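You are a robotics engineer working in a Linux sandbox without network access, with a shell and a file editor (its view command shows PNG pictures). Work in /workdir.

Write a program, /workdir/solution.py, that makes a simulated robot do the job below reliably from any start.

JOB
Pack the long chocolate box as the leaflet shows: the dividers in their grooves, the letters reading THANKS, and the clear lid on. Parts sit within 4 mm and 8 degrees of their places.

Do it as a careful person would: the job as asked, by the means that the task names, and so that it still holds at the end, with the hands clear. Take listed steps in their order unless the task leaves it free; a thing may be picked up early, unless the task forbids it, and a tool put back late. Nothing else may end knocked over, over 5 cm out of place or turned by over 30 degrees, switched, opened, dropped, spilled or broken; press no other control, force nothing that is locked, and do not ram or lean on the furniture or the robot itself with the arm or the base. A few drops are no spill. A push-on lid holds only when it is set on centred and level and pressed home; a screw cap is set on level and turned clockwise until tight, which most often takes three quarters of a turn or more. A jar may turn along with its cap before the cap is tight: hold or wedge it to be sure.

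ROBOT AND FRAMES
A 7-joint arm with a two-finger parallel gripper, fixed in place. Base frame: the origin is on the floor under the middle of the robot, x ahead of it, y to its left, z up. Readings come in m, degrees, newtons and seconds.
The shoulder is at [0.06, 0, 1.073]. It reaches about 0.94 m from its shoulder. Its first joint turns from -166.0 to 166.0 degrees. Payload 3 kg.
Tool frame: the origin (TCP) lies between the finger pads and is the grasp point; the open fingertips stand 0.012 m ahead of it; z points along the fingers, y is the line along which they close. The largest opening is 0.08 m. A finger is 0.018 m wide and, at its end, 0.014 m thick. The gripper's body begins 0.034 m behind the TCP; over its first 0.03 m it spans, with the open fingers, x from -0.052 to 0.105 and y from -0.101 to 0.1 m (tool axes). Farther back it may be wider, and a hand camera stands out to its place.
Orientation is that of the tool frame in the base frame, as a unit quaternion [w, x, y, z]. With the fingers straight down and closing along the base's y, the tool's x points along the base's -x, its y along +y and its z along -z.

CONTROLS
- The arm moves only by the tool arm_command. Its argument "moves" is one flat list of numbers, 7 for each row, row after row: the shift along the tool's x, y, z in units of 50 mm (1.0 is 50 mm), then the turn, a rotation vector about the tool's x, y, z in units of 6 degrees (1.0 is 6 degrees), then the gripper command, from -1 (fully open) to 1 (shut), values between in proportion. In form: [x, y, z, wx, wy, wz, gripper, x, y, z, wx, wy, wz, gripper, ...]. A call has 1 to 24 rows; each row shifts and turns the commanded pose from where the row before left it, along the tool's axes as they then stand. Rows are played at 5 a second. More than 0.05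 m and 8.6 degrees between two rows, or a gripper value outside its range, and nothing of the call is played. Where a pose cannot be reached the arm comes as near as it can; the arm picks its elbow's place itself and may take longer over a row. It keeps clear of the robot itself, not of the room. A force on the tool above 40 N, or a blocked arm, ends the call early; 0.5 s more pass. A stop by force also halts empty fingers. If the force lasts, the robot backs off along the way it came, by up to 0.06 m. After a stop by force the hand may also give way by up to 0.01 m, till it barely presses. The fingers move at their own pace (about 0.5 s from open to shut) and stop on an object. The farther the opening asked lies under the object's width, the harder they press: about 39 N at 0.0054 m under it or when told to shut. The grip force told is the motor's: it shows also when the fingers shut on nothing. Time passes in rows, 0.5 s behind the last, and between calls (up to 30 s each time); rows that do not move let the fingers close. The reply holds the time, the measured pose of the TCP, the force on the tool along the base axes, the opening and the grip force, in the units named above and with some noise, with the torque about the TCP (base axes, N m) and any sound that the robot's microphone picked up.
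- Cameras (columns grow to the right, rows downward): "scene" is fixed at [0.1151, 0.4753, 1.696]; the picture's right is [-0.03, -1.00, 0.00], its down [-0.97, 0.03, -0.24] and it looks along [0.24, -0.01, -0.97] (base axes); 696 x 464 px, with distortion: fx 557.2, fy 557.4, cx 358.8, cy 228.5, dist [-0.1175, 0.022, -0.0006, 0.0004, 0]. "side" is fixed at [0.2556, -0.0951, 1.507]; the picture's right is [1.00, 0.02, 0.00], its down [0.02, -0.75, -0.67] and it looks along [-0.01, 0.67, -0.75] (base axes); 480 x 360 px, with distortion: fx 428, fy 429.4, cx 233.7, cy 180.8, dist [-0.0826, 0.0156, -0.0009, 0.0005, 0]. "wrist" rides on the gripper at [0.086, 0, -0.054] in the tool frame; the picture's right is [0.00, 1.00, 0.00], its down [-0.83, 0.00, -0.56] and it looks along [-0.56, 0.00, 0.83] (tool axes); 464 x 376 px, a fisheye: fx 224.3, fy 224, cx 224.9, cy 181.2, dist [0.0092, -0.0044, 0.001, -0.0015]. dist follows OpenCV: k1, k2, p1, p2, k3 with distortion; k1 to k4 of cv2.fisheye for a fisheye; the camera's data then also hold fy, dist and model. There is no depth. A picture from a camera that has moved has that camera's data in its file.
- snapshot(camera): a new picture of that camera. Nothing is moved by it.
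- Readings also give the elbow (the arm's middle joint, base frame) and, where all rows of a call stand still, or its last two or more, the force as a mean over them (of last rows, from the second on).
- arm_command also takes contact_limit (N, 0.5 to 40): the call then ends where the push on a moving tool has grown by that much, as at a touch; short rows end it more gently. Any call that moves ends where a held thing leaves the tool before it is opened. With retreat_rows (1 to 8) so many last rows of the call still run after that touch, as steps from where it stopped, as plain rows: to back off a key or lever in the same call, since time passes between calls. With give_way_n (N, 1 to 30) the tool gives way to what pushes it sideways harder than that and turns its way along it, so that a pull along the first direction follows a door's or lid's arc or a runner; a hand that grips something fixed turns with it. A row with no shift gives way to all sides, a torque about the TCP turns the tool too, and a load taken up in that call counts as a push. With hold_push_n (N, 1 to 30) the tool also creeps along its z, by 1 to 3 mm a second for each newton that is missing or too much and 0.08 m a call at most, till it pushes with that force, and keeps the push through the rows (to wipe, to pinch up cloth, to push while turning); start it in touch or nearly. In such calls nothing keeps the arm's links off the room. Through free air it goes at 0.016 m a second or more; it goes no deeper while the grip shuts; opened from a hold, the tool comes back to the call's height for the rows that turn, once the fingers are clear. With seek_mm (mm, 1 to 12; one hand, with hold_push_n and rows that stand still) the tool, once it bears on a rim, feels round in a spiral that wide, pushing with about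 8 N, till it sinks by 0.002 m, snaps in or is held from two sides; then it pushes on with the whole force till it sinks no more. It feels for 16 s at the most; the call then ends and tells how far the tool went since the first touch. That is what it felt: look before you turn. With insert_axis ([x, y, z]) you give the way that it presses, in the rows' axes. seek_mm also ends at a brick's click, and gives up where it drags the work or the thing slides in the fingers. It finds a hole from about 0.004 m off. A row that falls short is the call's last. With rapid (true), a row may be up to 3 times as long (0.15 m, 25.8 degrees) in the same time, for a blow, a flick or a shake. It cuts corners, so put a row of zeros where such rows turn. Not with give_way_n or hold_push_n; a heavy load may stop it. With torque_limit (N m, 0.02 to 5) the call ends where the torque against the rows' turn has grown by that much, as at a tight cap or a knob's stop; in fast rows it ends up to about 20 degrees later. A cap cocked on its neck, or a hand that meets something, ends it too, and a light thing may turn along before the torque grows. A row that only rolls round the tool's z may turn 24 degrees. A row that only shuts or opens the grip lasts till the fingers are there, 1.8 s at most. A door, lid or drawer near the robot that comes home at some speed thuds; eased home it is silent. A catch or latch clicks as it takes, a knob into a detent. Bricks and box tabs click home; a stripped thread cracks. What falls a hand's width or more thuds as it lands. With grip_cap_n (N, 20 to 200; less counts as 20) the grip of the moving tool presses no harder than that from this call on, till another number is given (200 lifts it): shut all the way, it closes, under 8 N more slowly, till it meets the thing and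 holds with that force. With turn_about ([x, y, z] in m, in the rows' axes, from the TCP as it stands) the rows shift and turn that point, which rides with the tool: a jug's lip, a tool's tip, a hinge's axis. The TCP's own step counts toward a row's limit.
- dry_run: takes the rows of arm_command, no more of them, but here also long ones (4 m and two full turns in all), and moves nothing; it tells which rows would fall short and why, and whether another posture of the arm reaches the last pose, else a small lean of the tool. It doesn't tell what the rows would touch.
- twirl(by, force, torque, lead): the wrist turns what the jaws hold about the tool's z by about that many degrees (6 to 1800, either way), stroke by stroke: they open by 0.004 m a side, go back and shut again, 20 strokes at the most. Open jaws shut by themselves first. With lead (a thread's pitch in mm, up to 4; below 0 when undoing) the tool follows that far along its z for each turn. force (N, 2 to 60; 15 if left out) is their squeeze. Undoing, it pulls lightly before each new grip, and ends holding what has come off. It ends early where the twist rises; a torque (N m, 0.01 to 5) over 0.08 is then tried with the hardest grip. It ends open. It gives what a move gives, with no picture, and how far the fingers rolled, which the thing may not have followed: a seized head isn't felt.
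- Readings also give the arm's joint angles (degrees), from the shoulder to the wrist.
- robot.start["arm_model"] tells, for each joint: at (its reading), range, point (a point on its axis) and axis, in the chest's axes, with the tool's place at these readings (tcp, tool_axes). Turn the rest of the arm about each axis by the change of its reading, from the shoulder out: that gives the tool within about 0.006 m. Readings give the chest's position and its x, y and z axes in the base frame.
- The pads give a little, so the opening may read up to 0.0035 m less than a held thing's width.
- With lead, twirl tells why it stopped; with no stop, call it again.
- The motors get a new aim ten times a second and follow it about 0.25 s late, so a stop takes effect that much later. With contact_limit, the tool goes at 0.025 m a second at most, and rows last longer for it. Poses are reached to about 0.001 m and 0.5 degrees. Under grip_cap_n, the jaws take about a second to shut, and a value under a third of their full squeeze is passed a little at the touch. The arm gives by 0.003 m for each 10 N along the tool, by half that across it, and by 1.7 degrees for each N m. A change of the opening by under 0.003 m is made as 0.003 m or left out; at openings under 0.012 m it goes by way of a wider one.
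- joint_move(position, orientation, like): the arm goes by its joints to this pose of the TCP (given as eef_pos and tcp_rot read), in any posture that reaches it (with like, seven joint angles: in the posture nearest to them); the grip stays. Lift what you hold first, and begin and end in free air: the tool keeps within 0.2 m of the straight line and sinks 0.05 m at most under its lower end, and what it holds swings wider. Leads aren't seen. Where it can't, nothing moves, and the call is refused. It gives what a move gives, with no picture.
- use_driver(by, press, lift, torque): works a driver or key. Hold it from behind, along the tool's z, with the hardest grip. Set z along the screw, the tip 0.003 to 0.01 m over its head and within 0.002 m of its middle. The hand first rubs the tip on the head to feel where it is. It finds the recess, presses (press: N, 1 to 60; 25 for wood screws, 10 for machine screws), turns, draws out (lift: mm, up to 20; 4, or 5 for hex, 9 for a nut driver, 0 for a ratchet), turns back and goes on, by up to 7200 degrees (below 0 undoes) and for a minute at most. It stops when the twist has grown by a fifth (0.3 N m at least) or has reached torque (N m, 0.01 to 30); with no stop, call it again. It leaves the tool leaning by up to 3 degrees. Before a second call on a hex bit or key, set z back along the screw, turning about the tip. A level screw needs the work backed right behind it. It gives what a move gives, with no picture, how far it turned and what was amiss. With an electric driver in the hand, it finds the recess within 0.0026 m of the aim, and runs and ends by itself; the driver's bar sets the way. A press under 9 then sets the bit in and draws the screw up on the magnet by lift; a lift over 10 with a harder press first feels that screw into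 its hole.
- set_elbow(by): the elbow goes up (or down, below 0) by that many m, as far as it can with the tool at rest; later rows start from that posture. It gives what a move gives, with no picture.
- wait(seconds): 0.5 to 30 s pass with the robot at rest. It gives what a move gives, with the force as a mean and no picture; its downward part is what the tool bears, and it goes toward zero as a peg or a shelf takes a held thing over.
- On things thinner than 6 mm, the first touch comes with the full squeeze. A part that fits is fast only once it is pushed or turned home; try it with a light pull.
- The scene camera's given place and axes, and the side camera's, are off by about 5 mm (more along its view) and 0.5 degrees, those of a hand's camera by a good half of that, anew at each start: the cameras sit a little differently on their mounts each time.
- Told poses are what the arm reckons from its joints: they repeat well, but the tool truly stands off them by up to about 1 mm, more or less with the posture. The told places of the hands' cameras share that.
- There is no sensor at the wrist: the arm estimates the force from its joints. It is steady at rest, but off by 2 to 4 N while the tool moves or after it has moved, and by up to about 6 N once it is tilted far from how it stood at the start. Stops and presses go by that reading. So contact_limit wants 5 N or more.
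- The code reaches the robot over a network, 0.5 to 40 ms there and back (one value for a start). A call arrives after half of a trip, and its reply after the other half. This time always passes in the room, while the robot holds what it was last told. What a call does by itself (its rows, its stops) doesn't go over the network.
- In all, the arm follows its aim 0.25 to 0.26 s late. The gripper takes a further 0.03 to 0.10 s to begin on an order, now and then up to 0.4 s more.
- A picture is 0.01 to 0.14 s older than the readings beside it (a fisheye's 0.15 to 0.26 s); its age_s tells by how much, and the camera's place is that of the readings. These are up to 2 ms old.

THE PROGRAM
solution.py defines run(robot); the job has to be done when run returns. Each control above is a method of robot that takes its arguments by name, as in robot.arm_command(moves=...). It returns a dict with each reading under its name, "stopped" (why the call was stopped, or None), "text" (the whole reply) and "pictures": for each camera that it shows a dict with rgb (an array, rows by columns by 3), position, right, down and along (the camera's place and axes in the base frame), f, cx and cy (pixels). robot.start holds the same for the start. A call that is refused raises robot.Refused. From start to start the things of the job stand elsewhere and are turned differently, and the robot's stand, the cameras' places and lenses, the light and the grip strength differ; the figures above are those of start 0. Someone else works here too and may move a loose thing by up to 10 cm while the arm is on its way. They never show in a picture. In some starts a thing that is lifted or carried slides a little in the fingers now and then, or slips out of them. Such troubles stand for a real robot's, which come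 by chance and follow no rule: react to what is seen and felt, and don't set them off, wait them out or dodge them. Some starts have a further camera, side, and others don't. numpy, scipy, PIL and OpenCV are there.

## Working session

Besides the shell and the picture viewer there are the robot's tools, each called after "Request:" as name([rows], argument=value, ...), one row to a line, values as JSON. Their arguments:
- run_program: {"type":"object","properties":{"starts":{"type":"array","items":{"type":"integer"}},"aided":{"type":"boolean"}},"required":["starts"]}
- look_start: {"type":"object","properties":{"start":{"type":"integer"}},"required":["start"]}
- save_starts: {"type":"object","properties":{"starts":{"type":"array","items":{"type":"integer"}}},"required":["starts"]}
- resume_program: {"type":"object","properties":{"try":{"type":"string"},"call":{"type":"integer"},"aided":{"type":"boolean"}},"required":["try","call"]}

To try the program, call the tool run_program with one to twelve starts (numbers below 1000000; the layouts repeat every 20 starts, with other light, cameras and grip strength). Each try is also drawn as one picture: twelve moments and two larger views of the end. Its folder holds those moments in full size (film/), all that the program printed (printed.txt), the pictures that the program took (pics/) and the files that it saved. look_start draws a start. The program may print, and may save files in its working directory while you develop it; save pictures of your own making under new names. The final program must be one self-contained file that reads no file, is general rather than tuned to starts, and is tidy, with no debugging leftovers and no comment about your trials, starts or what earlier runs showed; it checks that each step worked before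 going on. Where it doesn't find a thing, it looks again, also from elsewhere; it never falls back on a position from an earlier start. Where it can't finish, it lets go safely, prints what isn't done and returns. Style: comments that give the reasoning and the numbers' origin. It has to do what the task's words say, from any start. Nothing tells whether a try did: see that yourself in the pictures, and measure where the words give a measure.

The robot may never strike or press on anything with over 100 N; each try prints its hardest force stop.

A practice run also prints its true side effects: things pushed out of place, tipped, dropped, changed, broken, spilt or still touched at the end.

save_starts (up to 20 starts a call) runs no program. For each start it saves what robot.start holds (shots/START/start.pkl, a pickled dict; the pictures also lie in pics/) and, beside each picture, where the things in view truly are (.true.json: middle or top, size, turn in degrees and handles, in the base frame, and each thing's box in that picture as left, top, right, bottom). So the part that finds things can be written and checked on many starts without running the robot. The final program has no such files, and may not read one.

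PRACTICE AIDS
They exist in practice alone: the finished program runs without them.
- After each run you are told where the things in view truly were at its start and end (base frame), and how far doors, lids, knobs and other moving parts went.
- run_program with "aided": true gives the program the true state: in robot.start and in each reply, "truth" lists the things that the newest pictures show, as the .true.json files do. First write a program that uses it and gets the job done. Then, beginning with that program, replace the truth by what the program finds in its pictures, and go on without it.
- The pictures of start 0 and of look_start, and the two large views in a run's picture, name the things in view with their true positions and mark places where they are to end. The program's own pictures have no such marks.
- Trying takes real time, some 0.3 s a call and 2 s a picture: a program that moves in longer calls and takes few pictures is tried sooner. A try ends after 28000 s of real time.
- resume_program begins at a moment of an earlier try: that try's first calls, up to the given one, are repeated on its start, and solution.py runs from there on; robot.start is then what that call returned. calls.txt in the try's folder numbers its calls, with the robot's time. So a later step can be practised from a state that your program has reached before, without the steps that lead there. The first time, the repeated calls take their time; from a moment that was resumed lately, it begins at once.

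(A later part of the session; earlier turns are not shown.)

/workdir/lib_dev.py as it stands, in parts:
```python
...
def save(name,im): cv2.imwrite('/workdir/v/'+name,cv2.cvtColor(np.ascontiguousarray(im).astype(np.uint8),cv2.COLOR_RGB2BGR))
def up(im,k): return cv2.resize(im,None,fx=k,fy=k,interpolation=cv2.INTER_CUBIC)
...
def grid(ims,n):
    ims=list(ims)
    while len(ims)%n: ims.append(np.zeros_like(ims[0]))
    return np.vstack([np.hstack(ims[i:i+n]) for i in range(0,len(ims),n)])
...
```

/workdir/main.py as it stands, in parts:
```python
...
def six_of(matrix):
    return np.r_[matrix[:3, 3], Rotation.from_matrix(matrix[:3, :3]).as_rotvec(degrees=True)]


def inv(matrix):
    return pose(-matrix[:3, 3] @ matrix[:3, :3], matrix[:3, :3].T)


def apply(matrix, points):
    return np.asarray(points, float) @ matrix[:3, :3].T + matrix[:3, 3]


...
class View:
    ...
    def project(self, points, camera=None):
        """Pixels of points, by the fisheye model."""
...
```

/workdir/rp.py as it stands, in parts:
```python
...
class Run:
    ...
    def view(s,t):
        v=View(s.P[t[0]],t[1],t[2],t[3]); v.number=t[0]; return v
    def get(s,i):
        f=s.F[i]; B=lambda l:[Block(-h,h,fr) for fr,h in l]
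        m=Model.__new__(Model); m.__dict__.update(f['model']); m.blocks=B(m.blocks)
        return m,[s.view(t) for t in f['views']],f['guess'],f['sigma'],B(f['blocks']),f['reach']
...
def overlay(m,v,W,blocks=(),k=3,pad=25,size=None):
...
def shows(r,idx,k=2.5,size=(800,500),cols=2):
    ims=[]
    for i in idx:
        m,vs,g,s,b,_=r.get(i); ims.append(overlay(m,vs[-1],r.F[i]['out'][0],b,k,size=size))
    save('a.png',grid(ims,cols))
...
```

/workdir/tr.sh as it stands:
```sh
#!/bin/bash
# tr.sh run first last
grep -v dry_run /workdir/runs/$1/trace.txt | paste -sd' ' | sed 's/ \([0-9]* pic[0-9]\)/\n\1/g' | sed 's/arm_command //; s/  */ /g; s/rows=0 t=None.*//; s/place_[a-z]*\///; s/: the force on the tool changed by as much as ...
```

```bash
cd /workdir; cat ls.py; ./tr.sh 016_start100 30 66; python ls.py 016_start100 'insert|check' 0 60
```

```text
import sys,re
from rp import *
# ls.py run [pattern] [a] [b]
r=Run(sys.argv[1]); pat=sys.argv[2] if len(sys.argv)>2 else ''
a,b=(int(x) for x in (sys.argv[3:]+['0','9999'][len(sys.argv[3:]):]))
for i,f in list(enumerate(r.F))[a:b]:
    c='/'.join(f['caller'].split('/')[-2:])
    if re.search(pat,c): print(i,c,'p'+','.join(str(t[0]) for t in f['views']),f"{f['out'][1]:.2f}",' '.join(f'{x:.1f}' for x in six_of(inv(f['guess'])@f['out'][0])))
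30 pic8 fetch_divider/pick/set_opening rows=2 t=42.7 p=[0.1975, 0.6679, 0.7512] f=[0.0, 1.0, 2.1] w=0.0016 
31 pic8 fetch_divider/lift rows=4 t=44.0 p=[0.1973, 0.6677, 0.7952] f=[1.1, 1.1, -1.2] w=0.0016 miss [ 0. 0.3 -0.2 0. 0. 0. ]
33 pic8 insert/lo/go rows=16 t=47.8 p=[0.2507, 0.5618, 0.7942] f=[0.7, 1.6, 0.3] w=0.0016 miss [ 0.5 0.7 0.8 0.1 0.1 -0. ]
34 pic9 snapshot insert/lo 
35 pic9 insert rows=4 t=49.3 p=[0.2939, 0.5834, 0.7773] f=[0.6, -0.1, 0.6] w=0.0016 miss [ 0.2 -0.4 0.3 0.3 -0.2 -0.3]
36 pic9 insert rows=2 t=50.3 p=[0.2941, 0.5832, 0.7675] f=[-0.4, 0.7, 1.0] w=0.0016 miss [ 0.3 -0.2 0.2 0.3 0.3 0.1]
37 pic9 insert rows=16 t=54.0 p=[0.2936, 0.5822, 0.7482] f=[0.7, -0.1, 0.3] w=0.0016 miss [-0.2 0.5 -0.7 0.1 -0.3 -0.1]
38 pic9 insert/release/set_opening rows=2 t=55.1 p=[0.2936, 0.5822, 0.7483] f=[0.5, 0.0, 0.1] w=0.0135 
39 pic9 insert/release/lift rows=5 t=56.7 p=[0.2933, 0.5825, 0.7949] f=[-0.2, 1.1, -1.0] w=0.0135 miss [-0.1 -0.4 0.1 -0.1 -0. 0. ]
41 pic9 confirm/lo/go rows=3 t=57.9 p=[0.2329, 0.5927, 0.7951] f=[2.3, 0.2, -1.2] w=0.0135 miss [-0. -0.3 -0.1 0. 0. -0. ]
42 pic10 snapshot confirm/lo 
43 pic10 fetch_divider/set_opening rows=2 t=59.0 p=[0.233, 0.5926, 0.7951] f=[2.4, 0.1, -1.3] w=0.0135 
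45 pic10 fetch_divider/lo/go rows=16 t=62.7 p=[0.1979, 0.7283, 0.7944] f=[0.6, -0.3, -0.7] w=0.0135 miss [ 0.2 0.3 0.6 0.1 -0.1 -0.1]
46 pic11 snapshot fetch_divider/lo 
47 pic11 fetch_divider/pick rows=4 t=64.2 p=[0.2274, 0.6884, 0.7762] f=[0.9, -0.8, 1.4] w=0.0135 miss [ 0.1 -0.3 -0.4 0.1 -0.1 0.1]
48 pic11 fetch_divider/pick rows=6 t=65.9 p=[0.2273, 0.6884, 0.7521] f=[1.0, 0.1, 2.0] w=0.0135 miss [ 0.1 -0.2 -0.3 0.1 -0.1 0.1]
49 pic11 fetch_divider/pick/set_opening rows=2 t=67.6 p=[0.2273, 0.6884, 0.7522] f=[0.9, 0.3, 1.8] w=0.0016 
50 pic11 fetch_divider/lift rows=4 t=68.9 p=[0.2269, 0.6886, 0.7952] f=[1.1, -0.9, -1.0] w=0.0016 miss [-0.4 0.2 -0.2 0. 0. 0. ]
52 pic11 insert/lo/go rows=19 t=73.3 p=[0.3544, 0.5718, 0.7957] f=[-0.4, 1.1, 0.7] w=0.0016 miss [-0.2 -0.1 -0.7 0.6 0.1 -0.1]
53 pic12 snapshot insert/lo 
54 pic12 insert rows=4 t=74.8 p=[0.3105, 0.5517, 0.7777] f=[0.2, -0.1, 1.5] w=0.0016 miss [ 0.1 0.1 -0.5 -0.2 -0. 0.2]
55 pic12 insert rows=2 t=75.7 p=[0.3108, 0.5518, 0.7679] f=[0.3, 0.2, 1.6] w=0.0016 miss [-0.2 0. -0.8 -0.1 -0.1 -0.2]
56 pic12 insert rows=16 t=79.0 p=[0.3123, 0.5526, 0.757] f=[0.1, -0.2, 2.6] w=0.0016 stopped in row 14 TOUCH miss [-1.7 0.1 -9.9 0. 0.5 0. ]
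57 pic12 insert/lift rows=4 t=80.4 p=[0.3122, 0.5519, 0.7954] f=[1.0, 1.0, -1.7] w=0.0016 miss [ 0.4 -0.6 -0.4 -0.1 0.1 -0. ]
59 pic12 insert/lo/go rows=3 t=81.6 p=[0.353, 0.5718, 0.7948] f=[-0.2, 1.3, 0.6] w=0.0016 miss [ 0.9 -0.3 0.2 0.2 -0.2 0.1]
60 pic13 snapshot insert/lo 
61 pic13 insert rows=4 t=83.0 p=[0.3107, 0.5523, 0.7787] f=[0.5, -0.1, -0.1] w=0.0016 miss [ 0.1 0.4 0.4 0.2 -0. -0.2]
62 pic13 insert rows=2 t=84.0 p=[0.3108, 0.5521, 0.7694] f=[0.7, 0.1, 1.5] w=0.0016 miss [ 0.2 0.2 -0.3 0.1 -0. 0.3]
63 pic13 insert rows=16 t=87.3 p=[0.3116, 0.5528, 0.758] f=[0.1, 0.5, 2.4] w=0.0016 stopped in row 14 TOUCH miss [-1.3 0.5 -9.2 -0. 0.7 -0.1]
64 pic13 insert/lift rows=4 t=88.7 p=[0.3123, 0.5523, 0.7947] f=[0.1, 0.8, -1.4] w=0.0016 miss [-0.4 -0.8 0.3 0. 0. 0. ]
66 pic13 insert/lo/go rows=3 t=89.8 p=[0.3548, 0.5715, 0.795] f=[0.0, 1.0, -0.5] w=0.0016 miss [-0.3 -0.9 0. -0.4 0.2 -0.1]
14 insert/refit p9 0.85 0.0 -0.4 -0.2 0.3 0.0 0.1
15 insert/check_grip p9 1.00 -1.0 0.2 0.3 -0.0 -0.9 0.0
19 insert/refit p12 0.83 -0.6 0.4 -1.0 -0.2 0.4 0.0
20 insert/check_grip p12 1.00 -0.5 0.2 0.2 -0.0 -0.1 0.0
21 insert/refit p13 0.90 -0.1 2.1 -0.5 0.0 0.4 -0.7
22 insert/check_grip p13 1.00 -1.6 -0.0 -1.2 -0.0 -2.8 -0.0
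23 insert/refit p14 0.92 -0.9 0.5 -0.4 0.0 0.4 -0.1
24 insert/check_grip p14 1.00 -0.3 0.0 -0.3 -0.0 -0.4 0.0
25 insert/refit p15 0.90 -0.5 2.0 -0.2 0.0 0.4 -0.4
26 insert/check_grip p15 1.00 -0.1 -0.0 -0.1 -0.0 0.0 -0.0
27 insert/refit p16 0.91 -0.9 -0.0 -0.7 0.0 0.5 -0.0
28 insert/check_grip p16 1.00 -0.1 0.0 -0.3 -0.0 0.1 0.0
```

```bash
cd /workdir && python - <<'E'
from rp import *
r=Run('016_start100')
ims=[]
for i in (15,20,22,28):
    m,vs,g,s,b,_=r.get(i); W=r.F[i]['out'][0]
    print(six_of(inv(vs[0].tool)@W).round(1), (inv(vs[0].tool)@W)[:3,:3].round(2).tolist())
    ims.append(overlay(m,vs[-1],W,b,5,size=(400,600)))
save('a.png',grid(ims,4))
E
```

```text
[ -0.5  -0.2   9.7 180.   -0.1  -1.4] [[1.0, -0.0, -0.02], [-0.0, -1.0, -0.0], [-0.02, 0.0, -1.0]]
[ -0.6  -0.2  10.1 180.   -0.1  -0.2] [[1.0, -0.0, -0.0], [-0.0, -1.0, -0.0], [-0.0, 0.0, -1.0]]
[ -2.2  -0.1  11.4 179.9  -0.   -4.5] [[1.0, -0.0, -0.05], [-0.0, -1.0, -0.0], [-0.05, 0.0, -1.0]]
[ -2.6  -0.2  12.2 179.9  -0.1  -4.9] [[1.0, -0.0, -0.05], [-0.0, -1.0, -0.0], [-0.05, 0.0, -1.0]]
```

View /workdir/v/a.png

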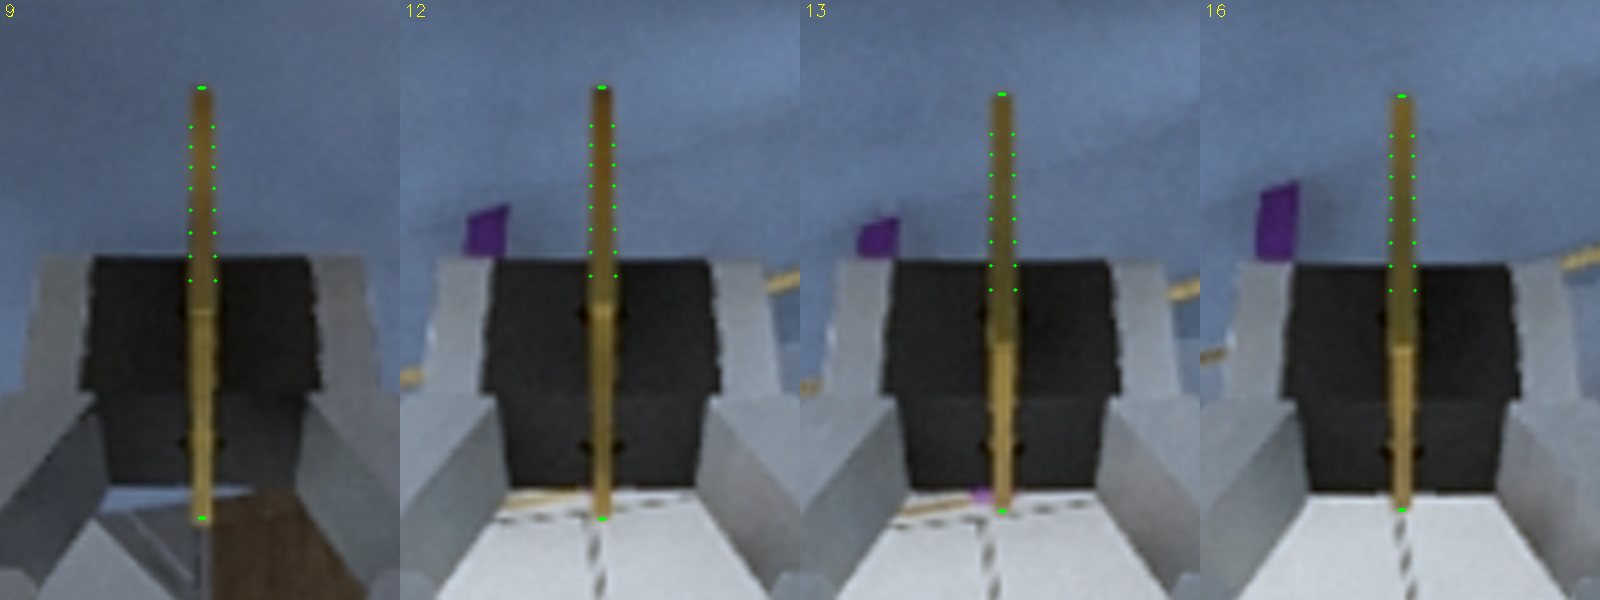

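```bash
cd /workdir && cat > t3.py <<'E'
from rp import *
import sys
ims=[]
for d in sorted(glob.glob('runs/01[46]_*')):
    r=Run(d[5:])
    k=0
    for i,f in enumerate(r.F):
        if f['caller'].endswith('check_grip') and len(f['model']['points'])<40:
            k+=1
            if k not in (1,2,3,4,5): continue
            m,vs,g,s,b,_=r.get(i); v=vs[0]
            c=v.project(apply(v.tool,(0,0,0)))
            im=v.rgb[int(c[1])-75:int(c[1])+45,int(c[0])-4:int(c[0])+6].clip(0,255).astype(np.uint8)
            ims.append(up(im,4)[:,4:-4])
    ims.append(np.full((480,8,3),255,np.uint8))
save('a.png',np.hstack(ims))
E
python t3.py
```

```text
(no output)
```

View /workdir/v/a.png

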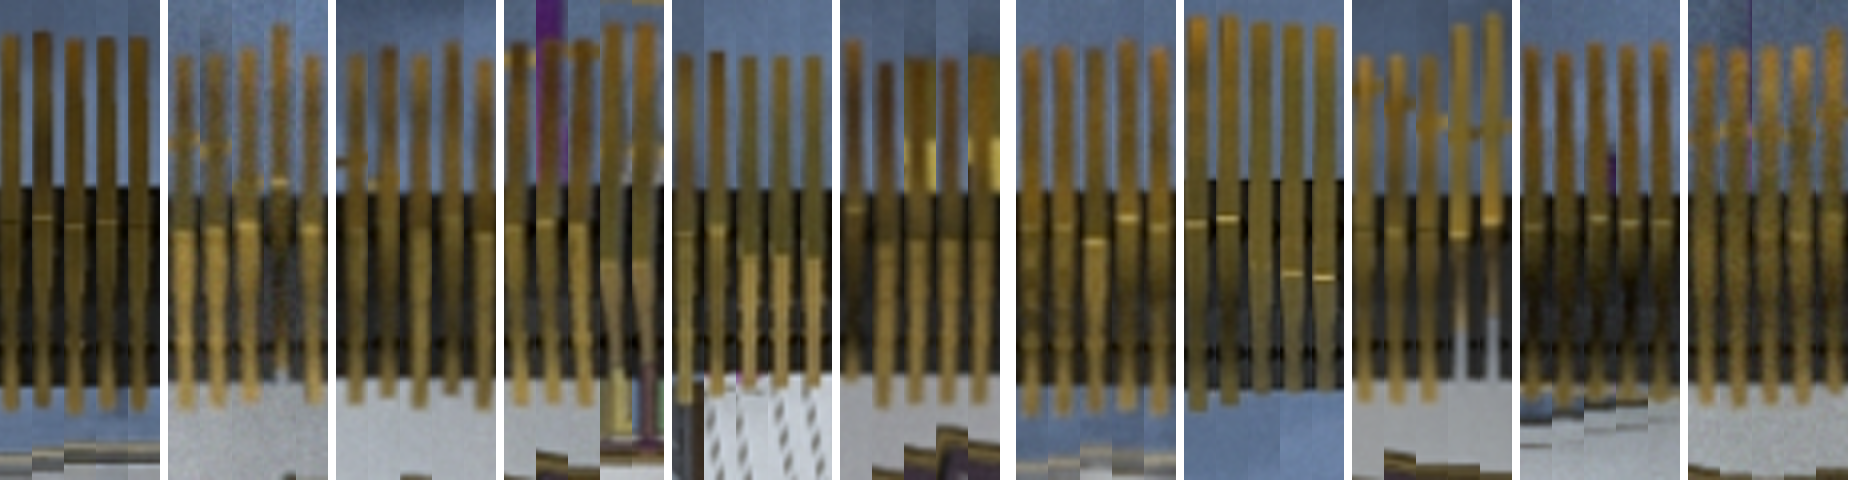

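```bash
cd /workdir && cp -r src src_v2 && ./tr.sh 016_start103 300 375 | cut -c1-170 | grep -v snapshot | head -60; python ls.py 016_start103 '' 0 200 | tail -32
```

```text
301 pic57 fetch_letter/take_letter/pick rows=4 t=373.2 p=[0.2618, 0.028, 0.7696] f=[-0.2, 0.0, 0.4] w=0.0421 miss [-0.1 -0.5 0.2 0.2 0.1 0.1]
302 pic57 fetch_letter/take_letter/pick rows=6 t=374.9 p=[0.2621, 0.0286, 0.746] f=[-1.3, -0.6, 0.4] w=0.0421 miss [-0.1 0.2 -0.2 0.2 0.1 0.1]
303 pic57 fetch_letter/take_letter/pick/set_opening rows=2 t=377.4 p=[0.2621, 0.0286, 0.746] f=[-1.3, -0.5, 0.4] w=0.0002 
304 pic57 fetch_letter/take_letter/pick/release/set_opening rows=2 t=378.5 p=[0.2621, 0.0286, 0.746] f=[-1.3, -0.7, 0.4] w=0.0421 
305 pic57 fetch_letter/take_letter/pick/release/lift rows=5 t=380.1 p=[0.2623, 0.029, 0.7944] f=[1.0, -0.6, -0.6] w=0.0421 miss [-0.4 0.4 0.5 0. -0. -0.1]
306 pic57 fetch_letter/set_opening rows=2 t=381.2 p=[0.2623, 0.0291, 0.7944] f=[1.0, -0.6, -0.6] w=0.08 
308 pic57 fetch_letter/measure_letter/look_from/go rows=7 t=383.1 p=[0.3033, -0.0218, 0.8104] f=[-0.1, 1.1, -0.4] w=0.08 miss [ 0.6 -0.5 -0.3 -0.4 -0. -0. ]
311 pic58 fetch_letter/measure_letter/look_from/go rows=4 t=384.7 p=[0.2886, 0.0881, 0.8105] f=[0.4, -0.7, -0.2] w=0.08 miss [-0.2 0.3 -0.6 0.1 -0.1 0.2]
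313 pic59 fetch_letter/take_letter/set_opening rows=2 t=387.7 p=[0.2887, 0.0877, 0.8104] f=[0.3, -0.9, -0.3] w=0.0421 
315 pic59 fetch_letter/take_letter/lo/go rows=7 t=389.7 p=[0.2922, -0.0349, 0.7947] f=[1.4, 1.2, 2.5] w=0.0421 miss [-0.6 -0.3 0. 0.2 0. -0.1]
317 pic60 fetch_letter/take_letter/pick rows=4 t=391.2 p=[0.2437, -0.0217, 0.7695] f=[0.7, -0.1, 2.9] w=0.0421 miss [-0.5 -0.1 0.2 0.2 -0. -0.1]
318 pic60 fetch_letter/take_letter/pick rows=6 t=392.9 p=[0.2433, -0.0216, 0.7465] f=[0.4, -0.4, 2.3] w=0.0421 miss [ 0.4 -0.1 -0.5 0.2 -0. 0. ]
319 pic60 fetch_letter/take_letter/pick/set_opening rows=2 t=394.6 p=[0.2433, -0.0216, 0.7466] f=[1.1, -0.6, 2.3] w=0.0292 
320 pic60 fetch_letter/take_letter/lift rows=5 t=396.1 p=[0.2435, -0.0213, 0.7953] f=[-1.7, -1.9, 1.7] w=0.0292 miss [ 0.1 0.3 -0.3 0. -0. -0.1]
322 pic60 fetch_letter/set_down/go rows=9 t=398.6 p=[0.4319, 0.1421, 0.7957] f=[0.0, 1.3, 2.9] w=0.0292 miss [ 0.3 -0.4 -0.6 -0.1 0. -0. ]
323 pic60 fetch_letter/set_down rows=2 t=399.6 p=[0.4319, 0.1418, 0.7618] f=[-0.2, -0.2, 1.7] w=0.0292 miss [ 0.2 -0.7 -0.4 -0.3 0. 0.1]
324 pic60 fetch_letter/set_down rows=6 t=401.3 p=[0.432, 0.1422, 0.7469] f=[0.5, -1.0, 3.2] w=0.0292 miss [-0.3 -0.3 0.3 -0.3 0. 0.1]
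325 pic60 fetch_letter/set_down/release/set_opening rows=2 t=402.4 p=[0.432, 0.1422, 0.747] f=[0.4, -0.9, 3.5] w=0.0502 
326 pic60 fetch_letter/set_down/release/lift rows=5 t=403.9 p=[0.432, 0.1423, 0.7952] f=[-0.1, -0.8, 1.4] w=0.0502 miss [ 0.1 0.1 -0.2 0. 0. 0. ]
327 pic60 fetch_letter/set_opening rows=2 t=405.0 p=[0.4321, 0.1423, 0.7952] f=[-0.2, -0.8, 1.5] w=0.08 
329 pic60 fetch_letter/measure_letter/look_from/go rows=7 t=406.9 p=[0.4836, 0.0889, 0.8102] f=[-0.4, 0.5, 0.2] w=0.08 miss [-0.2 0.5 -0.2 -0.1 -0.2 0. ]
332 pic61 fetch_letter/measure_letter/look_from/go rows=5 t=408.8 p=[0.481, 0.1983, 0.81] f=[0.2, 0.2, -1.2] w=0.08 miss [ 0.6 -0. 0. 0. -0.1 0. ]
334 pic62 fetch_letter/take_letter/set_opening rows=2 t=411.7 p=[0.4811, 0.1979, 0.8101] f=[0.2, 0.4, -2.1] w=0.042 
336 pic62 fetch_letter/take_letter/lo/go rows=16 t=415.4 p=[0.4301, 0.1936, 0.7954] f=[-0.3, 0.3, 1.9] w=0.042 miss [ 0.1 0.4 -0.4 -0.2 0.1 -0.2]
338 pic63 fetch_letter/take_letter/pick rows=4 t=416.9 p=[0.4315, 0.1426, 0.7688] f=[0.3, -0.3, 1.0] w=0.042 miss [0.7 0.5 0.1 0.2 0.2 0.1]
339 pic63 fetch_letter/take_letter/pick rows=6 t=418.6 p=[0.4321, 0.1434, 0.7448] f=[0.4, -0.9, 0.7] w=0.042 miss [-0. -0.2 0.1 0.2 0.2 0.1]
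340 pic63 fetch_letter/take_letter/pick/set_opening rows=2 t=420.1 p=[0.4321, 0.1438, 0.7449] f=[-0.2, -1.0, 0.9] w=0.0292 
341 pic63 fetch_letter/take_letter/lift rows=5 t=421.6 p=[0.4322, 0.1438, 0.7947] f=[0.4, -2.4, -1.0] w=0.0292 miss [ 0. -0.1 0.3 -0.3 -0. 0. ]
343 pic63 insert/lo/go rows=3 t=422.8 p=[0.3487, 0.1288, 0.7949] f=[-1.2, 0.3, 0.1] w=0.0292 miss [ 0.8 -0.3 0.1 -0.1 0.1 -0.1]
345 pic64 insert rows=4 t=424.2 p=[0.3517, 0.0809, 0.7923] f=[0.0, 0.4, -2.1] w=0.0292 miss [-0.2 0.1 -0.3 0.1 -0.2 -0.1]
346 pic64 insert rows=2 t=425.1 p=[0.3518, 0.0808, 0.7823] f=[-2.6, 0.2, -2.8] w=0.0292 miss [-0.1 -0. -0.3 0.1 -0.2 -0.1]
347 pic64 insert rows=23 t=429.2 p=[0.3522, 0.0768, 0.7623] f=[0.0, 0.7, 3.0] w=0.0292 stopped in row 18 TOUCH miss [ 0.9 -0.2 -11.7 -0.3 0. -0.1]
348 pic64 insert/lift rows=4 t=430.6 p=[0.3524, 0.0766, 0.7951] f=[-0.7, -0.2, -2.4] w=0.0292 miss [ 0.2 -0.2 -0.1 0. 0. 0. ]
350 pic64 insert/lo/go rows=3 t=431.7 p=[0.3487, 0.1279, 0.7947] f=[-0.5, -0.7, -0.9] w=0.0292 miss [-0.7 0.1 0.3 0.3 0.1 0.1]
352 pic65 insert rows=4 t=433.1 p=[0.3517, 0.0809, 0.7922] f=[-2.1, 0.4, -1.8] w=0.0292 miss [ 0.1 -0.1 0.1 0.2 0.3 0. ]
353 pic65 insert rows=2 t=434.1 p=[0.3516, 0.081, 0.7825] f=[-2.5, 0.8, -0.9] w=0.0292 miss [ 0. 0. -0.2 0.2 0.1 0. ]
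354 pic65 insert rows=23 t=439.2 p=[0.3517, 0.0774, 0.751] f=[0.1, -1.5, 0.4] w=0.0292 miss [ 0.3 0.1 -0.2 -0.3 0.1 0. ]
355 pic65 insert/release/set_opening rows=2 t=440.1 p=[0.3517, 0.0774, 0.751] f=[0.0, -1.6, 0.6] w=0.0382 
356 pic65 insert/release/lift rows=4 t=441.4 p=[0.3516, 0.0768, 0.7951] f=[0.7, -0.9, -0.1] w=0.0382 miss [ 0.6 0.1 -0.1 0. 0. 0. ]
358 pic65 confirm/lo/go rows=3 t=442.6 p=[0.383, 0.1286, 0.7945] f=[0.2, -0.3, -0.5] w=0.0382 miss [ 0.3 0.4 0.6 -0.2 -0. -0. ]
360 pic66 slide_lid/plan_slide/survey rows=2 t=443.5 p=[0.3838, 0.1289, 0.7948] f=[0.2, -0.2, -0.1] w=0.0382 miss [-0.2 -0.8 -0.3 0.2 0. 0. ]
362 pic66 slide_lid/plan_slide/survey/look_from/go rows=13 t=446.7 p=[0.3153, 0.2811, 1.0307] f=[0.7, 0.2, 0.9] w=0.0382 miss [ 0.4 -0.2 -0.6 -0.1 -0.1 0.1]
365 pic67 slide_lid/plan_slide/survey/look_from/go rows=5 t=448.2 p=[0.4122, 0.1425, 1.0298] f=[0.5, 0.3, -0.5] w=0.0382 miss [ 0. -0.8 0.2 -0.2 -0.1 0. ]
368 pic68 slide_lid/plan_slide/survey/look_from/go rows=5 t=449.8 p=[0.4392, -0.0236, 1.0303] f=[0.2, 1.2, 1.5] w=0.0382 miss [ 0.3 -0.4 -0.2 0.1 -0.1 0.1]
370 pic69 slide_lid/set_opening rows=2 t=456.0 p=[0.4391, -0.0231, 1.0301] f=[0.2, 0.8, 1.5] w=0.0502 
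372 pic69 slide_lid/lo/go rows=11 t=458.7 p=[0.5977, 0.1531, 0.794] f=[0.5, -0.4, 0.7] w=0.0502 miss [ 0.6 0.5 1. -0. 0.2 0. ]
374 pic70 slide_lid rows=4 t=460.1 p=[0.5497, 0.1514, 0.7695] f=[-1.3, -0.9, 0.3] w=0.0502 miss [ 0. -0.2 0.3 -0. 0.1 -0.1]
375 pic70 slide_lid rows=13 t=463.2 p=[0.5201, 0.1484, 0.7638] f=[3.3, -0.2, 9.0] w=0.05 miss [-1.7 -0.4 -4. 0. -0.2 0.1]
73 fetch_letter/take_letter p52 0.85 -0.5 -1.2 0.0 0.1 0.5 -0.2
74 insert/refit p53 0.93 0.4 0.0 -0.2 -0.2 0.1 0.1
75 insert/check_grip p53 0.63 0.6 0.2 -0.1 -0.0 0.7 0.2
76 confirm/refit p54 0.83 -0.2 -0.1 -0.5 -0.1 0.1 -0.1
77 place_letter/confirm p54 1.00 0.1 -0.3 1.4 -0.6 2.0 0.4
78 measure_letter/letter_pose p55,56 0.90 0.3 -0.1 -1.0 0.8 -1.4 1.0
79 fetch_letter/take_letter p57 0.94 -0.2 0.4 -0.0 -0.1 0.0 -0.2
80 measure_letter/letter_pose p58,59 0.83 -0.7 -0.1 -0.6 -0.1 2.6 1.0
81 fetch_letter/take_letter p60 0.93 -0.0 0.1 0.0 -0.1 0.0 -0.5
82 measure_letter/letter_pose p61,62 0.93 0.2 0.2 -0.3 0.1 -0.7 0.1
83 fetch_letter/take_letter p63 0.90 -0.4 0.3 -0.1 -0.1 -0.2 1.0
84 insert/refit p64 0.85 0.4 0.9 -0.8 -0.1 0.3 -0.0
85 insert/check_grip p64 0.77 2.6 -0.2 -1.3 0.1 -1.9 -0.3
86 insert/refit p65 0.88 -0.2 -0.3 -0.4 -0.1 0.2 0.1
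87 insert/check_grip p65 0.82 -0.5 0.0 0.2 0.0 1.1 -0.0
88 confirm/refit p66 0.82 0.0 -0.1 -0.4 -0.3 -0.0 -0.0
89 place_letter/confirm p66 1.00 -0.8 -0.1 0.2 -0.6 -2.1 1.6
90 find_leaflet/find p67,68,69 0.94 -3.7 4.7 -1.5 -0.0 0.0 -0.1
91 find_box/find p67,68,69 0.67 0.5 0.6 -2.0 0.0 0.0 0.4
92 find_rack/find p67,68,69 0.93 2.0 -2.5 -2.1 0.0 0.0 0.4
93 find_lid/find p67,68,69 0.54 0.1 -1.4 -3.7 -0.0 -0.0 -0.2
94 slide_lid/refit p70 0.94 -1.3 1.4 -1.7 0.2 0.3 -0.1
95 place_lid/refit p71 0.79 0.0 0.6 -1.1 0.1 -0.2 -0.4
96 insert/refit p72 0.88 0.0 -0.2 -0.6 -0.1 0.0 -0.1
97 insert/check_grip p72 0.70 -0.5 0.1 0.2 -0.0 -0.0 -0.2
98 place_lid/closed p73 1.00 1.0 0.2 0.0 0.0 0.2 0.3
99 place_lid/closed p73 1.00 1.8 -0.8 0.5 0.0 0.6 -0.1
100 place_lid/closed p73 0.98 0.8 -0.8 0.7 0.2 0.2 0.2
101 place_lid/closed p73 1.00 0.2 -0.5 0.4 0.1 -0.0 -0.8
102 place_lid/closed p73 1.00 -0.2 -0.6 0.5 0.0 -0.7 0.5
103 place_lid/closed p73 1.00 0.7 0.0 -0.0 -0.1 -0.3 1.8
104 place_lid/closed p73 0.74 -0.7 0.3 -0.8 -0.4 0.3 0.2
```

```bash
cd /workdir && python - <<'E'
from rp import *
r=Run('016_start103')
shows(r,[85,87,75,84],k=4,size=(700,520),cols=2)
E
for s in 101 103 109 110 111 105; do echo == $s; python ls.py 016_start$s 'check_grip' | cut -d' ' -f3- | paste -sd'|' ; done
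```

```text
== 101
p9 1.00 -0.3 0.2 -2.7 -0.0 -0.7 0.0|p12 1.00 -0.7 0.2 0.7 -0.0 -0.6 0.0|p15 0.54 -0.8 -0.2 0.5 -0.0 -0.9 -0.1|p16 1.00 -0.9 0.2 0.4 -0.0 -0.7 0.0|p17 0.81 0.4 -0.2 -0.1 -0.0 1.0 -0.0|p18 1.00 -0.3 0.0 -0.3 -0.0 -0.1 -0.0|p21 1.00 -0.3 0.2 -2.0 -0.0 -0.4 0.0|p24 1.00 0.1 0.1 0.1 0.0 0.7 0.0|p29 0.63 0.0 0.1 -0.2 -0.1 -4.1 -0.2|p37 0.69 0.4 -0.1 -4.5 0.0 -3.1 -0.1|p42 0.82 -0.4 0.3 -0.8 -0.1 1.3 -0.4|p53 0.61 -0.1 -0.3 0.6 0.0 -2.3 -0.2|p58 0.72 0.0 0.1 -0.4 -0.0 2.7 0.0|p63 0.74 0.7 -0.1 -0.7 0.1 -0.5 -0.0|p66 0.70 -0.3 0.1 0.1 0.0 0.3 -0.0
== 103
p9 1.00 -1.3 0.1 0.5 -0.0 -0.9 0.0|p12 1.00 -1.4 0.1 0.5 -0.0 -1.0 0.0|p13 1.00 -0.6 0.0 -0.6 -0.0 -0.5 0.0|p16 1.00 -0.8 0.1 -0.5 -0.0 -0.6 0.0|p19 1.00 -1.5 0.1 0.3 -0.0 -1.3 0.0|p20 1.00 -0.3 0.0 -0.2 -0.0 0.1 0.0|p23 1.00 -1.6 0.1 0.0 -0.0 -1.5 0.0|p28 0.71 0.0 0.1 -0.8 -0.2 -4.0 -0.5|p33 0.64 0.8 -0.0 -0.0 0.1 -0.2 -0.2|p38 0.71 -0.4 0.2 -0.5 -0.1 1.8 -0.6|p43 0.53 0.2 -0.0 0.1 -0.1 2.4 -0.3|p44 0.58 -0.7 0.1 -0.4 -0.0 2.9 -0.2|p45 0.64 0.5 0.1 0.3 -0.0 2.4 -0.1|p53 0.63 0.6 0.2 -0.1 -0.0 0.7 0.2|p64 0.77 2.6 -0.2 -1.3 0.1 -1.9 -0.3|p65 0.82 -0.5 0.0 0.2 0.0 1.1 -0.0|p72 0.70 -0.5 0.1 0.2 -0.0 -0.0 -0.2
== 109
p9 1.00 -1.1 0.2 0.4 -0.0 -1.2 0.0|p12 1.00 -0.8 0.2 0.7 0.0 -0.6 0.1|p15 1.00 -0.9 0.2 0.7 -0.0 -0.8 0.0|p16 0.92 2.0 -0.0 -2.8 0.0 1.3 -0.0|p17 0.88 2.2 -0.0 0.6 0.0 2.0 -0.0|p18 0.88 2.3 -0.0 0.8 0.0 2.2 -0.0|p19 0.81 0.5 0.0 -1.8 0.0 -0.1 0.0|p20 0.88 2.4 -0.0 1.0 -0.0 2.3 -0.0|p21 0.81 0.4 0.0 -1.8 0.0 -0.0 0.0|p22 0.81 0.5 0.0 -1.6 0.0 -0.0 0.0|p23 0.81 0.3 0.0 -1.5 0.0 -0.0 0.0|p24 0.81 0.4 0.0 -1.5 0.0 -0.0 0.0|p25 0.81 0.4 0.0 -1.4 0.0 -0.0 0.0
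== 110
p9 1.00 -1.3 0.2 -0.5 -0.0 -1.4 0.0|p12 1.00 0.6 0.2 2.1 0.0 1.9 0.0|p15 1.00 0.8 0.2 2.0 -0.0 1.8 0.0|p18 1.00 -0.1 0.2 1.2 -0.0 0.8 0.0|p21 1.00 0.0 0.2 -0.4 -0.0 0.4 0.0|p29 0.83 0.5 0.2 0.7 -0.1 -0.8 -0.0|p34 0.82 1.5 -0.2 -0.5 -0.0 -0.8 0.2|p39 0.74 0.1 0.3 -0.4 -0.1 0.9 -0.3|p44 0.84 2.1 -0.2 -1.6 0.1 -1.0 -0.6|p49 0.75 -0.3 0.1 -0.5 -0.1 0.5 0.1|p54 0.73 0.5 -0.3 -0.8 0.1 0.9 -0.0|p57 0.74 0.2 0.3 0.5 0.1 -0.1 -0.1
== 111
p9 1.00 -0.6 -0.3 0.9 0.0 0.1 -0.1|p12 1.00 -0.9 -0.4 0.8 -0.0 -0.8 -0.1|p15 1.00 -0.7 -0.4 0.6 0.0 -0.1 -0.1|p16 1.00 -0.7 0.1 -0.3 0.0 -0.6 0.0|p19 1.00 0.1 -0.4 -0.1 0.0 0.7 -0.1|p22 1.00 -1.0 -0.4 0.6 0.0 -0.6 -0.1|p30 0.77 0.3 -0.4 0.3 -0.1 -0.2 -0.2|p35 0.78 0.4 0.3 -0.0 0.2 -0.7 -0.6|p40 0.82 -0.2 -0.4 0.2 -0.0 1.7 -0.2|p45 0.62 1.8 -0.4 1.0 0.0 0.9 0.0|p53 0.72 0.4 -0.5 -0.6 0.1 -1.3 0.1|p58 0.78 -0.8 -0.4 -0.3 -0.0 0.7 -0.1|p65 0.52 -0.6 -0.4 -0.0 0.0 0.0 -0.0|p66 0.49 -0.4 -0.4 -0.0 -0.0 0.1 -0.0|p67 0.49 -0.3 -0.4 0.0 -0.0 0.0 -0.0|p68 0.64 -7.1 -0.4 -0.1 0.1 -3.7 -0.1
== 105
p9 1.00 -0.5 0.2 0.3 0.0 -0.3 0.0|p12 1.00 -0.8 0.2 -0.2 0.0 -0.8 0.0|p13 1.00 -1.8 0.0 -1.4 0.0 -3.6 0.0|p14 1.00 -0.4 0.0 -0.1 -0.0 -1.1 0.0|p15 1.00 -0.1 -0.0 -0.0 0.0 -0.7 -0.0|p16 1.00 0.1 -0.0 0.0 0.0 -0.3 -0.0
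```

View /workdir/v/a.png

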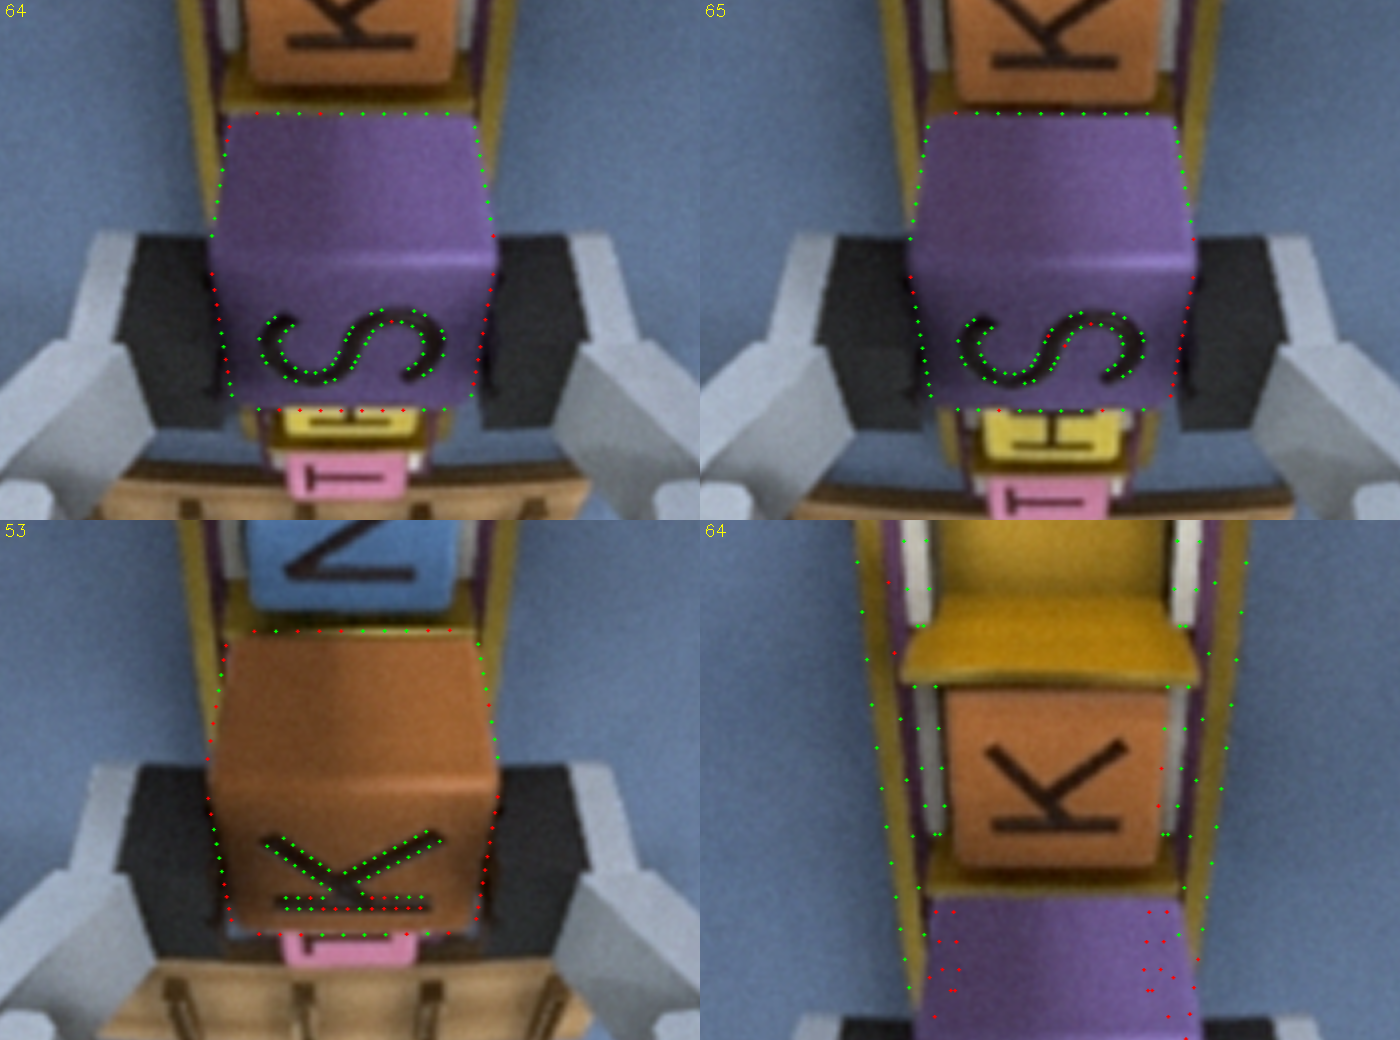

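```bash
cd /workdir && python - <<'E'
from rp import *
for d in sorted(glob.glob('runs/01[46]_*')):
    r=Run(d[5:]); L=[];D=[]
    for i,f in enumerate(r.F):
        if f['caller'].endswith('/confirm'):
            W=f['out'][0]; g=f['guess']
            v=r.view(f['views'][0]); s=np.sign(g[:3,0]@v.tool[:3,0])
            x=six_of(inv(g)@W)
            (L if 'letter' in f['caller'] else D).append(f"{s*x[0]:.1f},{s*x[1]:.1f},{x[5]:.0f}")
    print(d[9:],'D',' '.join(D),' L',' '.join(L))
E
./tr.sh 016_start111 318 366 | grep -v snapshot | cut -c1-170|tail -24
```

```text
start3 D 0.6,0.9,3 0.1,-0.8,0 0.1,-0.7,-1 0.3,1.0,2 0.8,1.2,1  L -0.1,0.4,1 -0.2,0.7,0 0.1,0.3,0 0.3,0.9,0
start6 D 0.1,-0.2,1 0.2,-0.3,1 0.0,0.2,-0 0.2,0.2,1 0.5,1.1,2  L -0.0,0.0,-0 0.4,0.5,0 0.2,0.1,1 0.7,-0.1,-0 0.1,-0.1,0 0.8,0.1,1
start7 D 0.7,1.4,2 0.6,1.1,2 0.7,0.9,3 0.7,1.2,3 0.4,0.9,2  L 0.2,0.5,0 1.8,-0.4,0 0.7,0.2,1 0.9,-0.0,1 0.7,0.5,1 1.1,0.5,1
start8 D 0.6,0.7,2 -0.4,-0.4,1 -0.0,-0.3,0 -0.4,-0.4,-0 -0.3,-0.2,-0  L -0.8,0.7,0 0.2,0.6,1 0.6,0.4,0 0.1,0.1,-0 0.9,1.0,1 1.0,0.4,1
start100 D -0.4,-0.0,1  L 
start101 D 0.8,0.9,3 1.0,0.7,3 0.8,1.1,2 0.9,1.1,2 -0.0,-0.5,0  L -0.3,0.3,0 0.8,0.2,-0 1.1,-0.2,1 0.4,0.7,1 -0.3,0.4,0 0.2,0.4,1
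start102 D   L 
start103 D 0.5,0.7,3 0.1,0.9,3 0.6,0.7,2 0.9,0.8,2 0.7,0.7,2  L 0.7,0.5,0 1.2,-0.6,-0 0.5,-0.4,0 0.3,-0.2,-1 0.1,-0.3,0 0.8,0.1,2
start105 D 0.1,0.1,2  L 
start109 D 0.6,0.6,3 0.9,0.7,3  L 
start110 D 0.5,0.6,3 0.4,0.4,3 -0.6,-0.1,-0 0.1,-0.4,-1 0.4,1.1,3  L -0.4,0.8,-0 1.0,0.4,1 0.3,-0.2,0 2.0,0.3,0 0.3,0.5,0 -0.1,0.1,1
start111 D -0.0,-0.5,0 -0.2,-0.5,0 0.7,0.3,3 0.5,0.1,3 0.7,0.6,3  L -0.4,0.3,-0 0.4,-0.0,1 0.3,0.6,0 0.3,0.3,-0 0.4,0.7,0 1.2,0.3,1
330 pic62 slide_lid/lo/go rows=11 t=415.9 p=[0.3568, 0.6602, 0.7944] f=[0.7, 0.3, -0.7] w=0.0501 miss [ 1.2 0.1 0.6 -0.2 0.3 0.4]
332 pic63 slide_lid rows=4 t=417.3 p=[0.3252, 0.6252, 0.7719] f=[-1.4, -0.8, -1.5] w=0.0501 miss [ 0.3 -0. 0. -0.2 0.3 0.3]
333 pic63 slide_lid rows=17 t=421.2 p=[0.3479, 0.5843, 0.7645] f=[-0.8, 0.2, 7.2] w=0.0501 miss [-1.5 1. -2.6 -0. -0.3 -0.1]
334 pic63 slide_lid/lift rows=4 t=422.5 p=[0.3475, 0.5843, 0.7933] f=[0.8, 0.3, -0.1] w=0.0501 miss [ 0.3 0.3 1.7 0.1 0.2 -0. ]
335 pic63 set_opening rows=2 t=423.7 p=[0.3475, 0.5843, 0.7933] f=[0.8, 0.3, -0.3] w=0.06 
337 pic63 lo/go rows=16 t=427.4 p=[0.3109, 0.6158, 0.7942] f=[1.7, 1.0, 0.4] w=0.06 miss [ 0.4 -0.1 0.8 -0.4 0.2 -0.1]
339 pic64 pick rows=4 t=428.8 p=[0.3489, 0.5832, 0.7723] f=[0.1, -0.3, 0.3] w=0.06 miss [ 0.2 0.3 0.1 0.3 0. -0.1]
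340 pic64 pick rows=6 t=430.5 p=[0.3493, 0.5837, 0.7485] f=[1.3, -0.2, 1.6] w=0.06 miss [ 0.1 -0.4 -0.1 0.3 0. -0.1]
341 pic64 pick/set_opening rows=2 t=432.0 p=[0.3492, 0.5838, 0.7474] f=[0.6, -0.8, 2.6] w=0.0501 
342 pic64 lift rows=5 t=433.5 p=[0.3492, 0.5835, 0.7947] f=[-0.2, -0.4, -1.1] w=0.0501 miss [0.2 0.2 0.3 0. 0. 0. ]
344 pic64 insert/lo/go rows=4 t=434.9 p=[0.2615, 0.5698, 0.7945] f=[-0.2, 0.4, -0.2] w=0.0501 miss [-0.1 -0.4 0.5 -0.4 0. -0.1]
347 pic65 insert/lo/go rows=2 t=435.9 p=[0.2768, 0.5876, 0.7955] f=[0.4, 0.2, 0.1] w=0.0501 miss [ 0.2 0.4 -0.5 0.3 0. 0.3]
350 pic66 insert/lo/go rows=3 t=437.2 p=[0.2446, 0.5514, 0.7944] f=[1.2, 0.7, -0.6] w=0.0501 miss [-0. -0.8 0.6 -0.2 0.1 -0.2]
352 pic67 insert rows=4 t=438.7 p=[0.2908, 0.5332, 0.788] f=[0.6, 0.5, 0.2] w=0.0501 miss [ 0.2 0.2 -0.1 -0.1 -0.1 0.2]
353 pic67 insert rows=2 t=439.6 p=[0.2905, 0.5335, 0.7782] f=[0.7, -1.3, -0.2] w=0.0501 miss [-0.2 0.2 -0.3 -0.1 -0.1 0.2]
354 pic67 insert rows=22 t=444.1 p=[0.2978, 0.5349, 0.7587] f=[0.3, -0.9, 1.3] w=0.0501 stopped in row 20 TOUCH miss [ 0.3 -0.4 -7. -0.1 -0.2 -0.1]
355 pic67 insert/lift rows=4 t=445.4 p=[0.297, 0.5344, 0.7951] f=[1.8, -1.7, -0.5] w=0.0501 miss [-0.2 0.9 -0.1 0. 0.4 0. ]
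357 pic67 insert/lo/go rows=3 t=446.5 p=[0.2597, 0.569, 0.7948] f=[0.0, 0.3, -1.7] w=0.0501 miss [-0.3 0.1 0.2 0.1 -0. -0.1]
359 pic68 insert rows=4 t=447.9 p=[0.2962, 0.5292, 0.7883] f=[-1.2, 1.3, -0.2] w=0.0501 miss [-0.2 0.2 -0.1 -0.1 0.3 0.2]
360 pic68 insert rows=2 t=448.8 p=[0.2969, 0.5293, 0.7778] f=[-1.4, 1.0, -1.6] w=0.0501 miss [ 0.3 -0.3 0.5 0.1 -0. -0.1]
361 pic68 insert rows=21 t=453.5 p=[0.303, 0.5304, 0.752] f=[-1.3, -0.2, -1.4] w=0.0501 miss [ 0.1 0.1 -0.4 0.2 0.2 -0.1]
362 pic68 insert/release/set_opening rows=2 t=454.6 p=[0.303, 0.5304, 0.752] f=[-1.2, -0.2, -1.2] w=0.0621 
363 pic68 insert/release/lift rows=4 t=456.0 p=[0.3026, 0.5304, 0.7947] f=[-0.5, 0.7, -1.6] w=0.0621 miss [-0.3 0.3 0.3 0. 0. 0. ]
365 pic68 closed/look_from/go rows=16 t=459.7 p=[0.2562, 0.4914, 0.8361] f=[-1.8, 0.0, 1.1] w=0.0621 miss [-0. -0. -0.2 -0.1 -0. -0.2]
```

```bash
cd /workdir && python ls.py 016_start111 'lid|insert' | tail -12; python - <<'E'
from rp import *
r=Run('016_start111')
idx=[i for i,f in enumerate(r.F) if f['views'][0][0] in (64,65,68) and ('check_grip' in f['caller'] or 'place_lid/refit' in f['caller'])]
shows(r,idx,k=2,size=(560,700),cols=3)
E
```

```text
89 insert/check_grip p66 0.49 -0.4 -0.4 -0.0 -0.0 0.1 -0.0
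90 insert/refit p67 0.86 -0.6 -0.8 0.7 0.2 0.1 0.1
91 insert/check_grip p67 0.49 -0.3 -0.4 0.0 -0.0 0.0 -0.0
92 insert/refit p68 0.91 -0.7 0.3 0.9 0.1 0.1 -0.0
93 insert/check_grip p68 0.64 -7.1 -0.4 -0.1 0.1 -3.7 -0.1
94 place_lid/closed p69 1.00 0.7 0.6 0.1 0.0 0.2 -0.3
95 place_lid/closed p69 1.00 1.4 0.2 0.3 0.1 0.5 1.0
96 place_lid/closed p69 1.00 0.9 1.0 0.8 -0.2 0.2 -0.1
97 place_lid/closed p69 1.00 0.2 0.6 0.5 -0.1 -0.1 -1.6
98 place_lid/closed p69 1.00 0.3 0.9 0.5 0.2 -0.5 0.2
99 place_lid/closed p69 1.00 -1.6 0.5 -0.2 0.1 -0.4 1.7
100 place_lid/closed p69 0.87 -0.1 -1.2 -1.4 0.1 -0.0 -0.0
```

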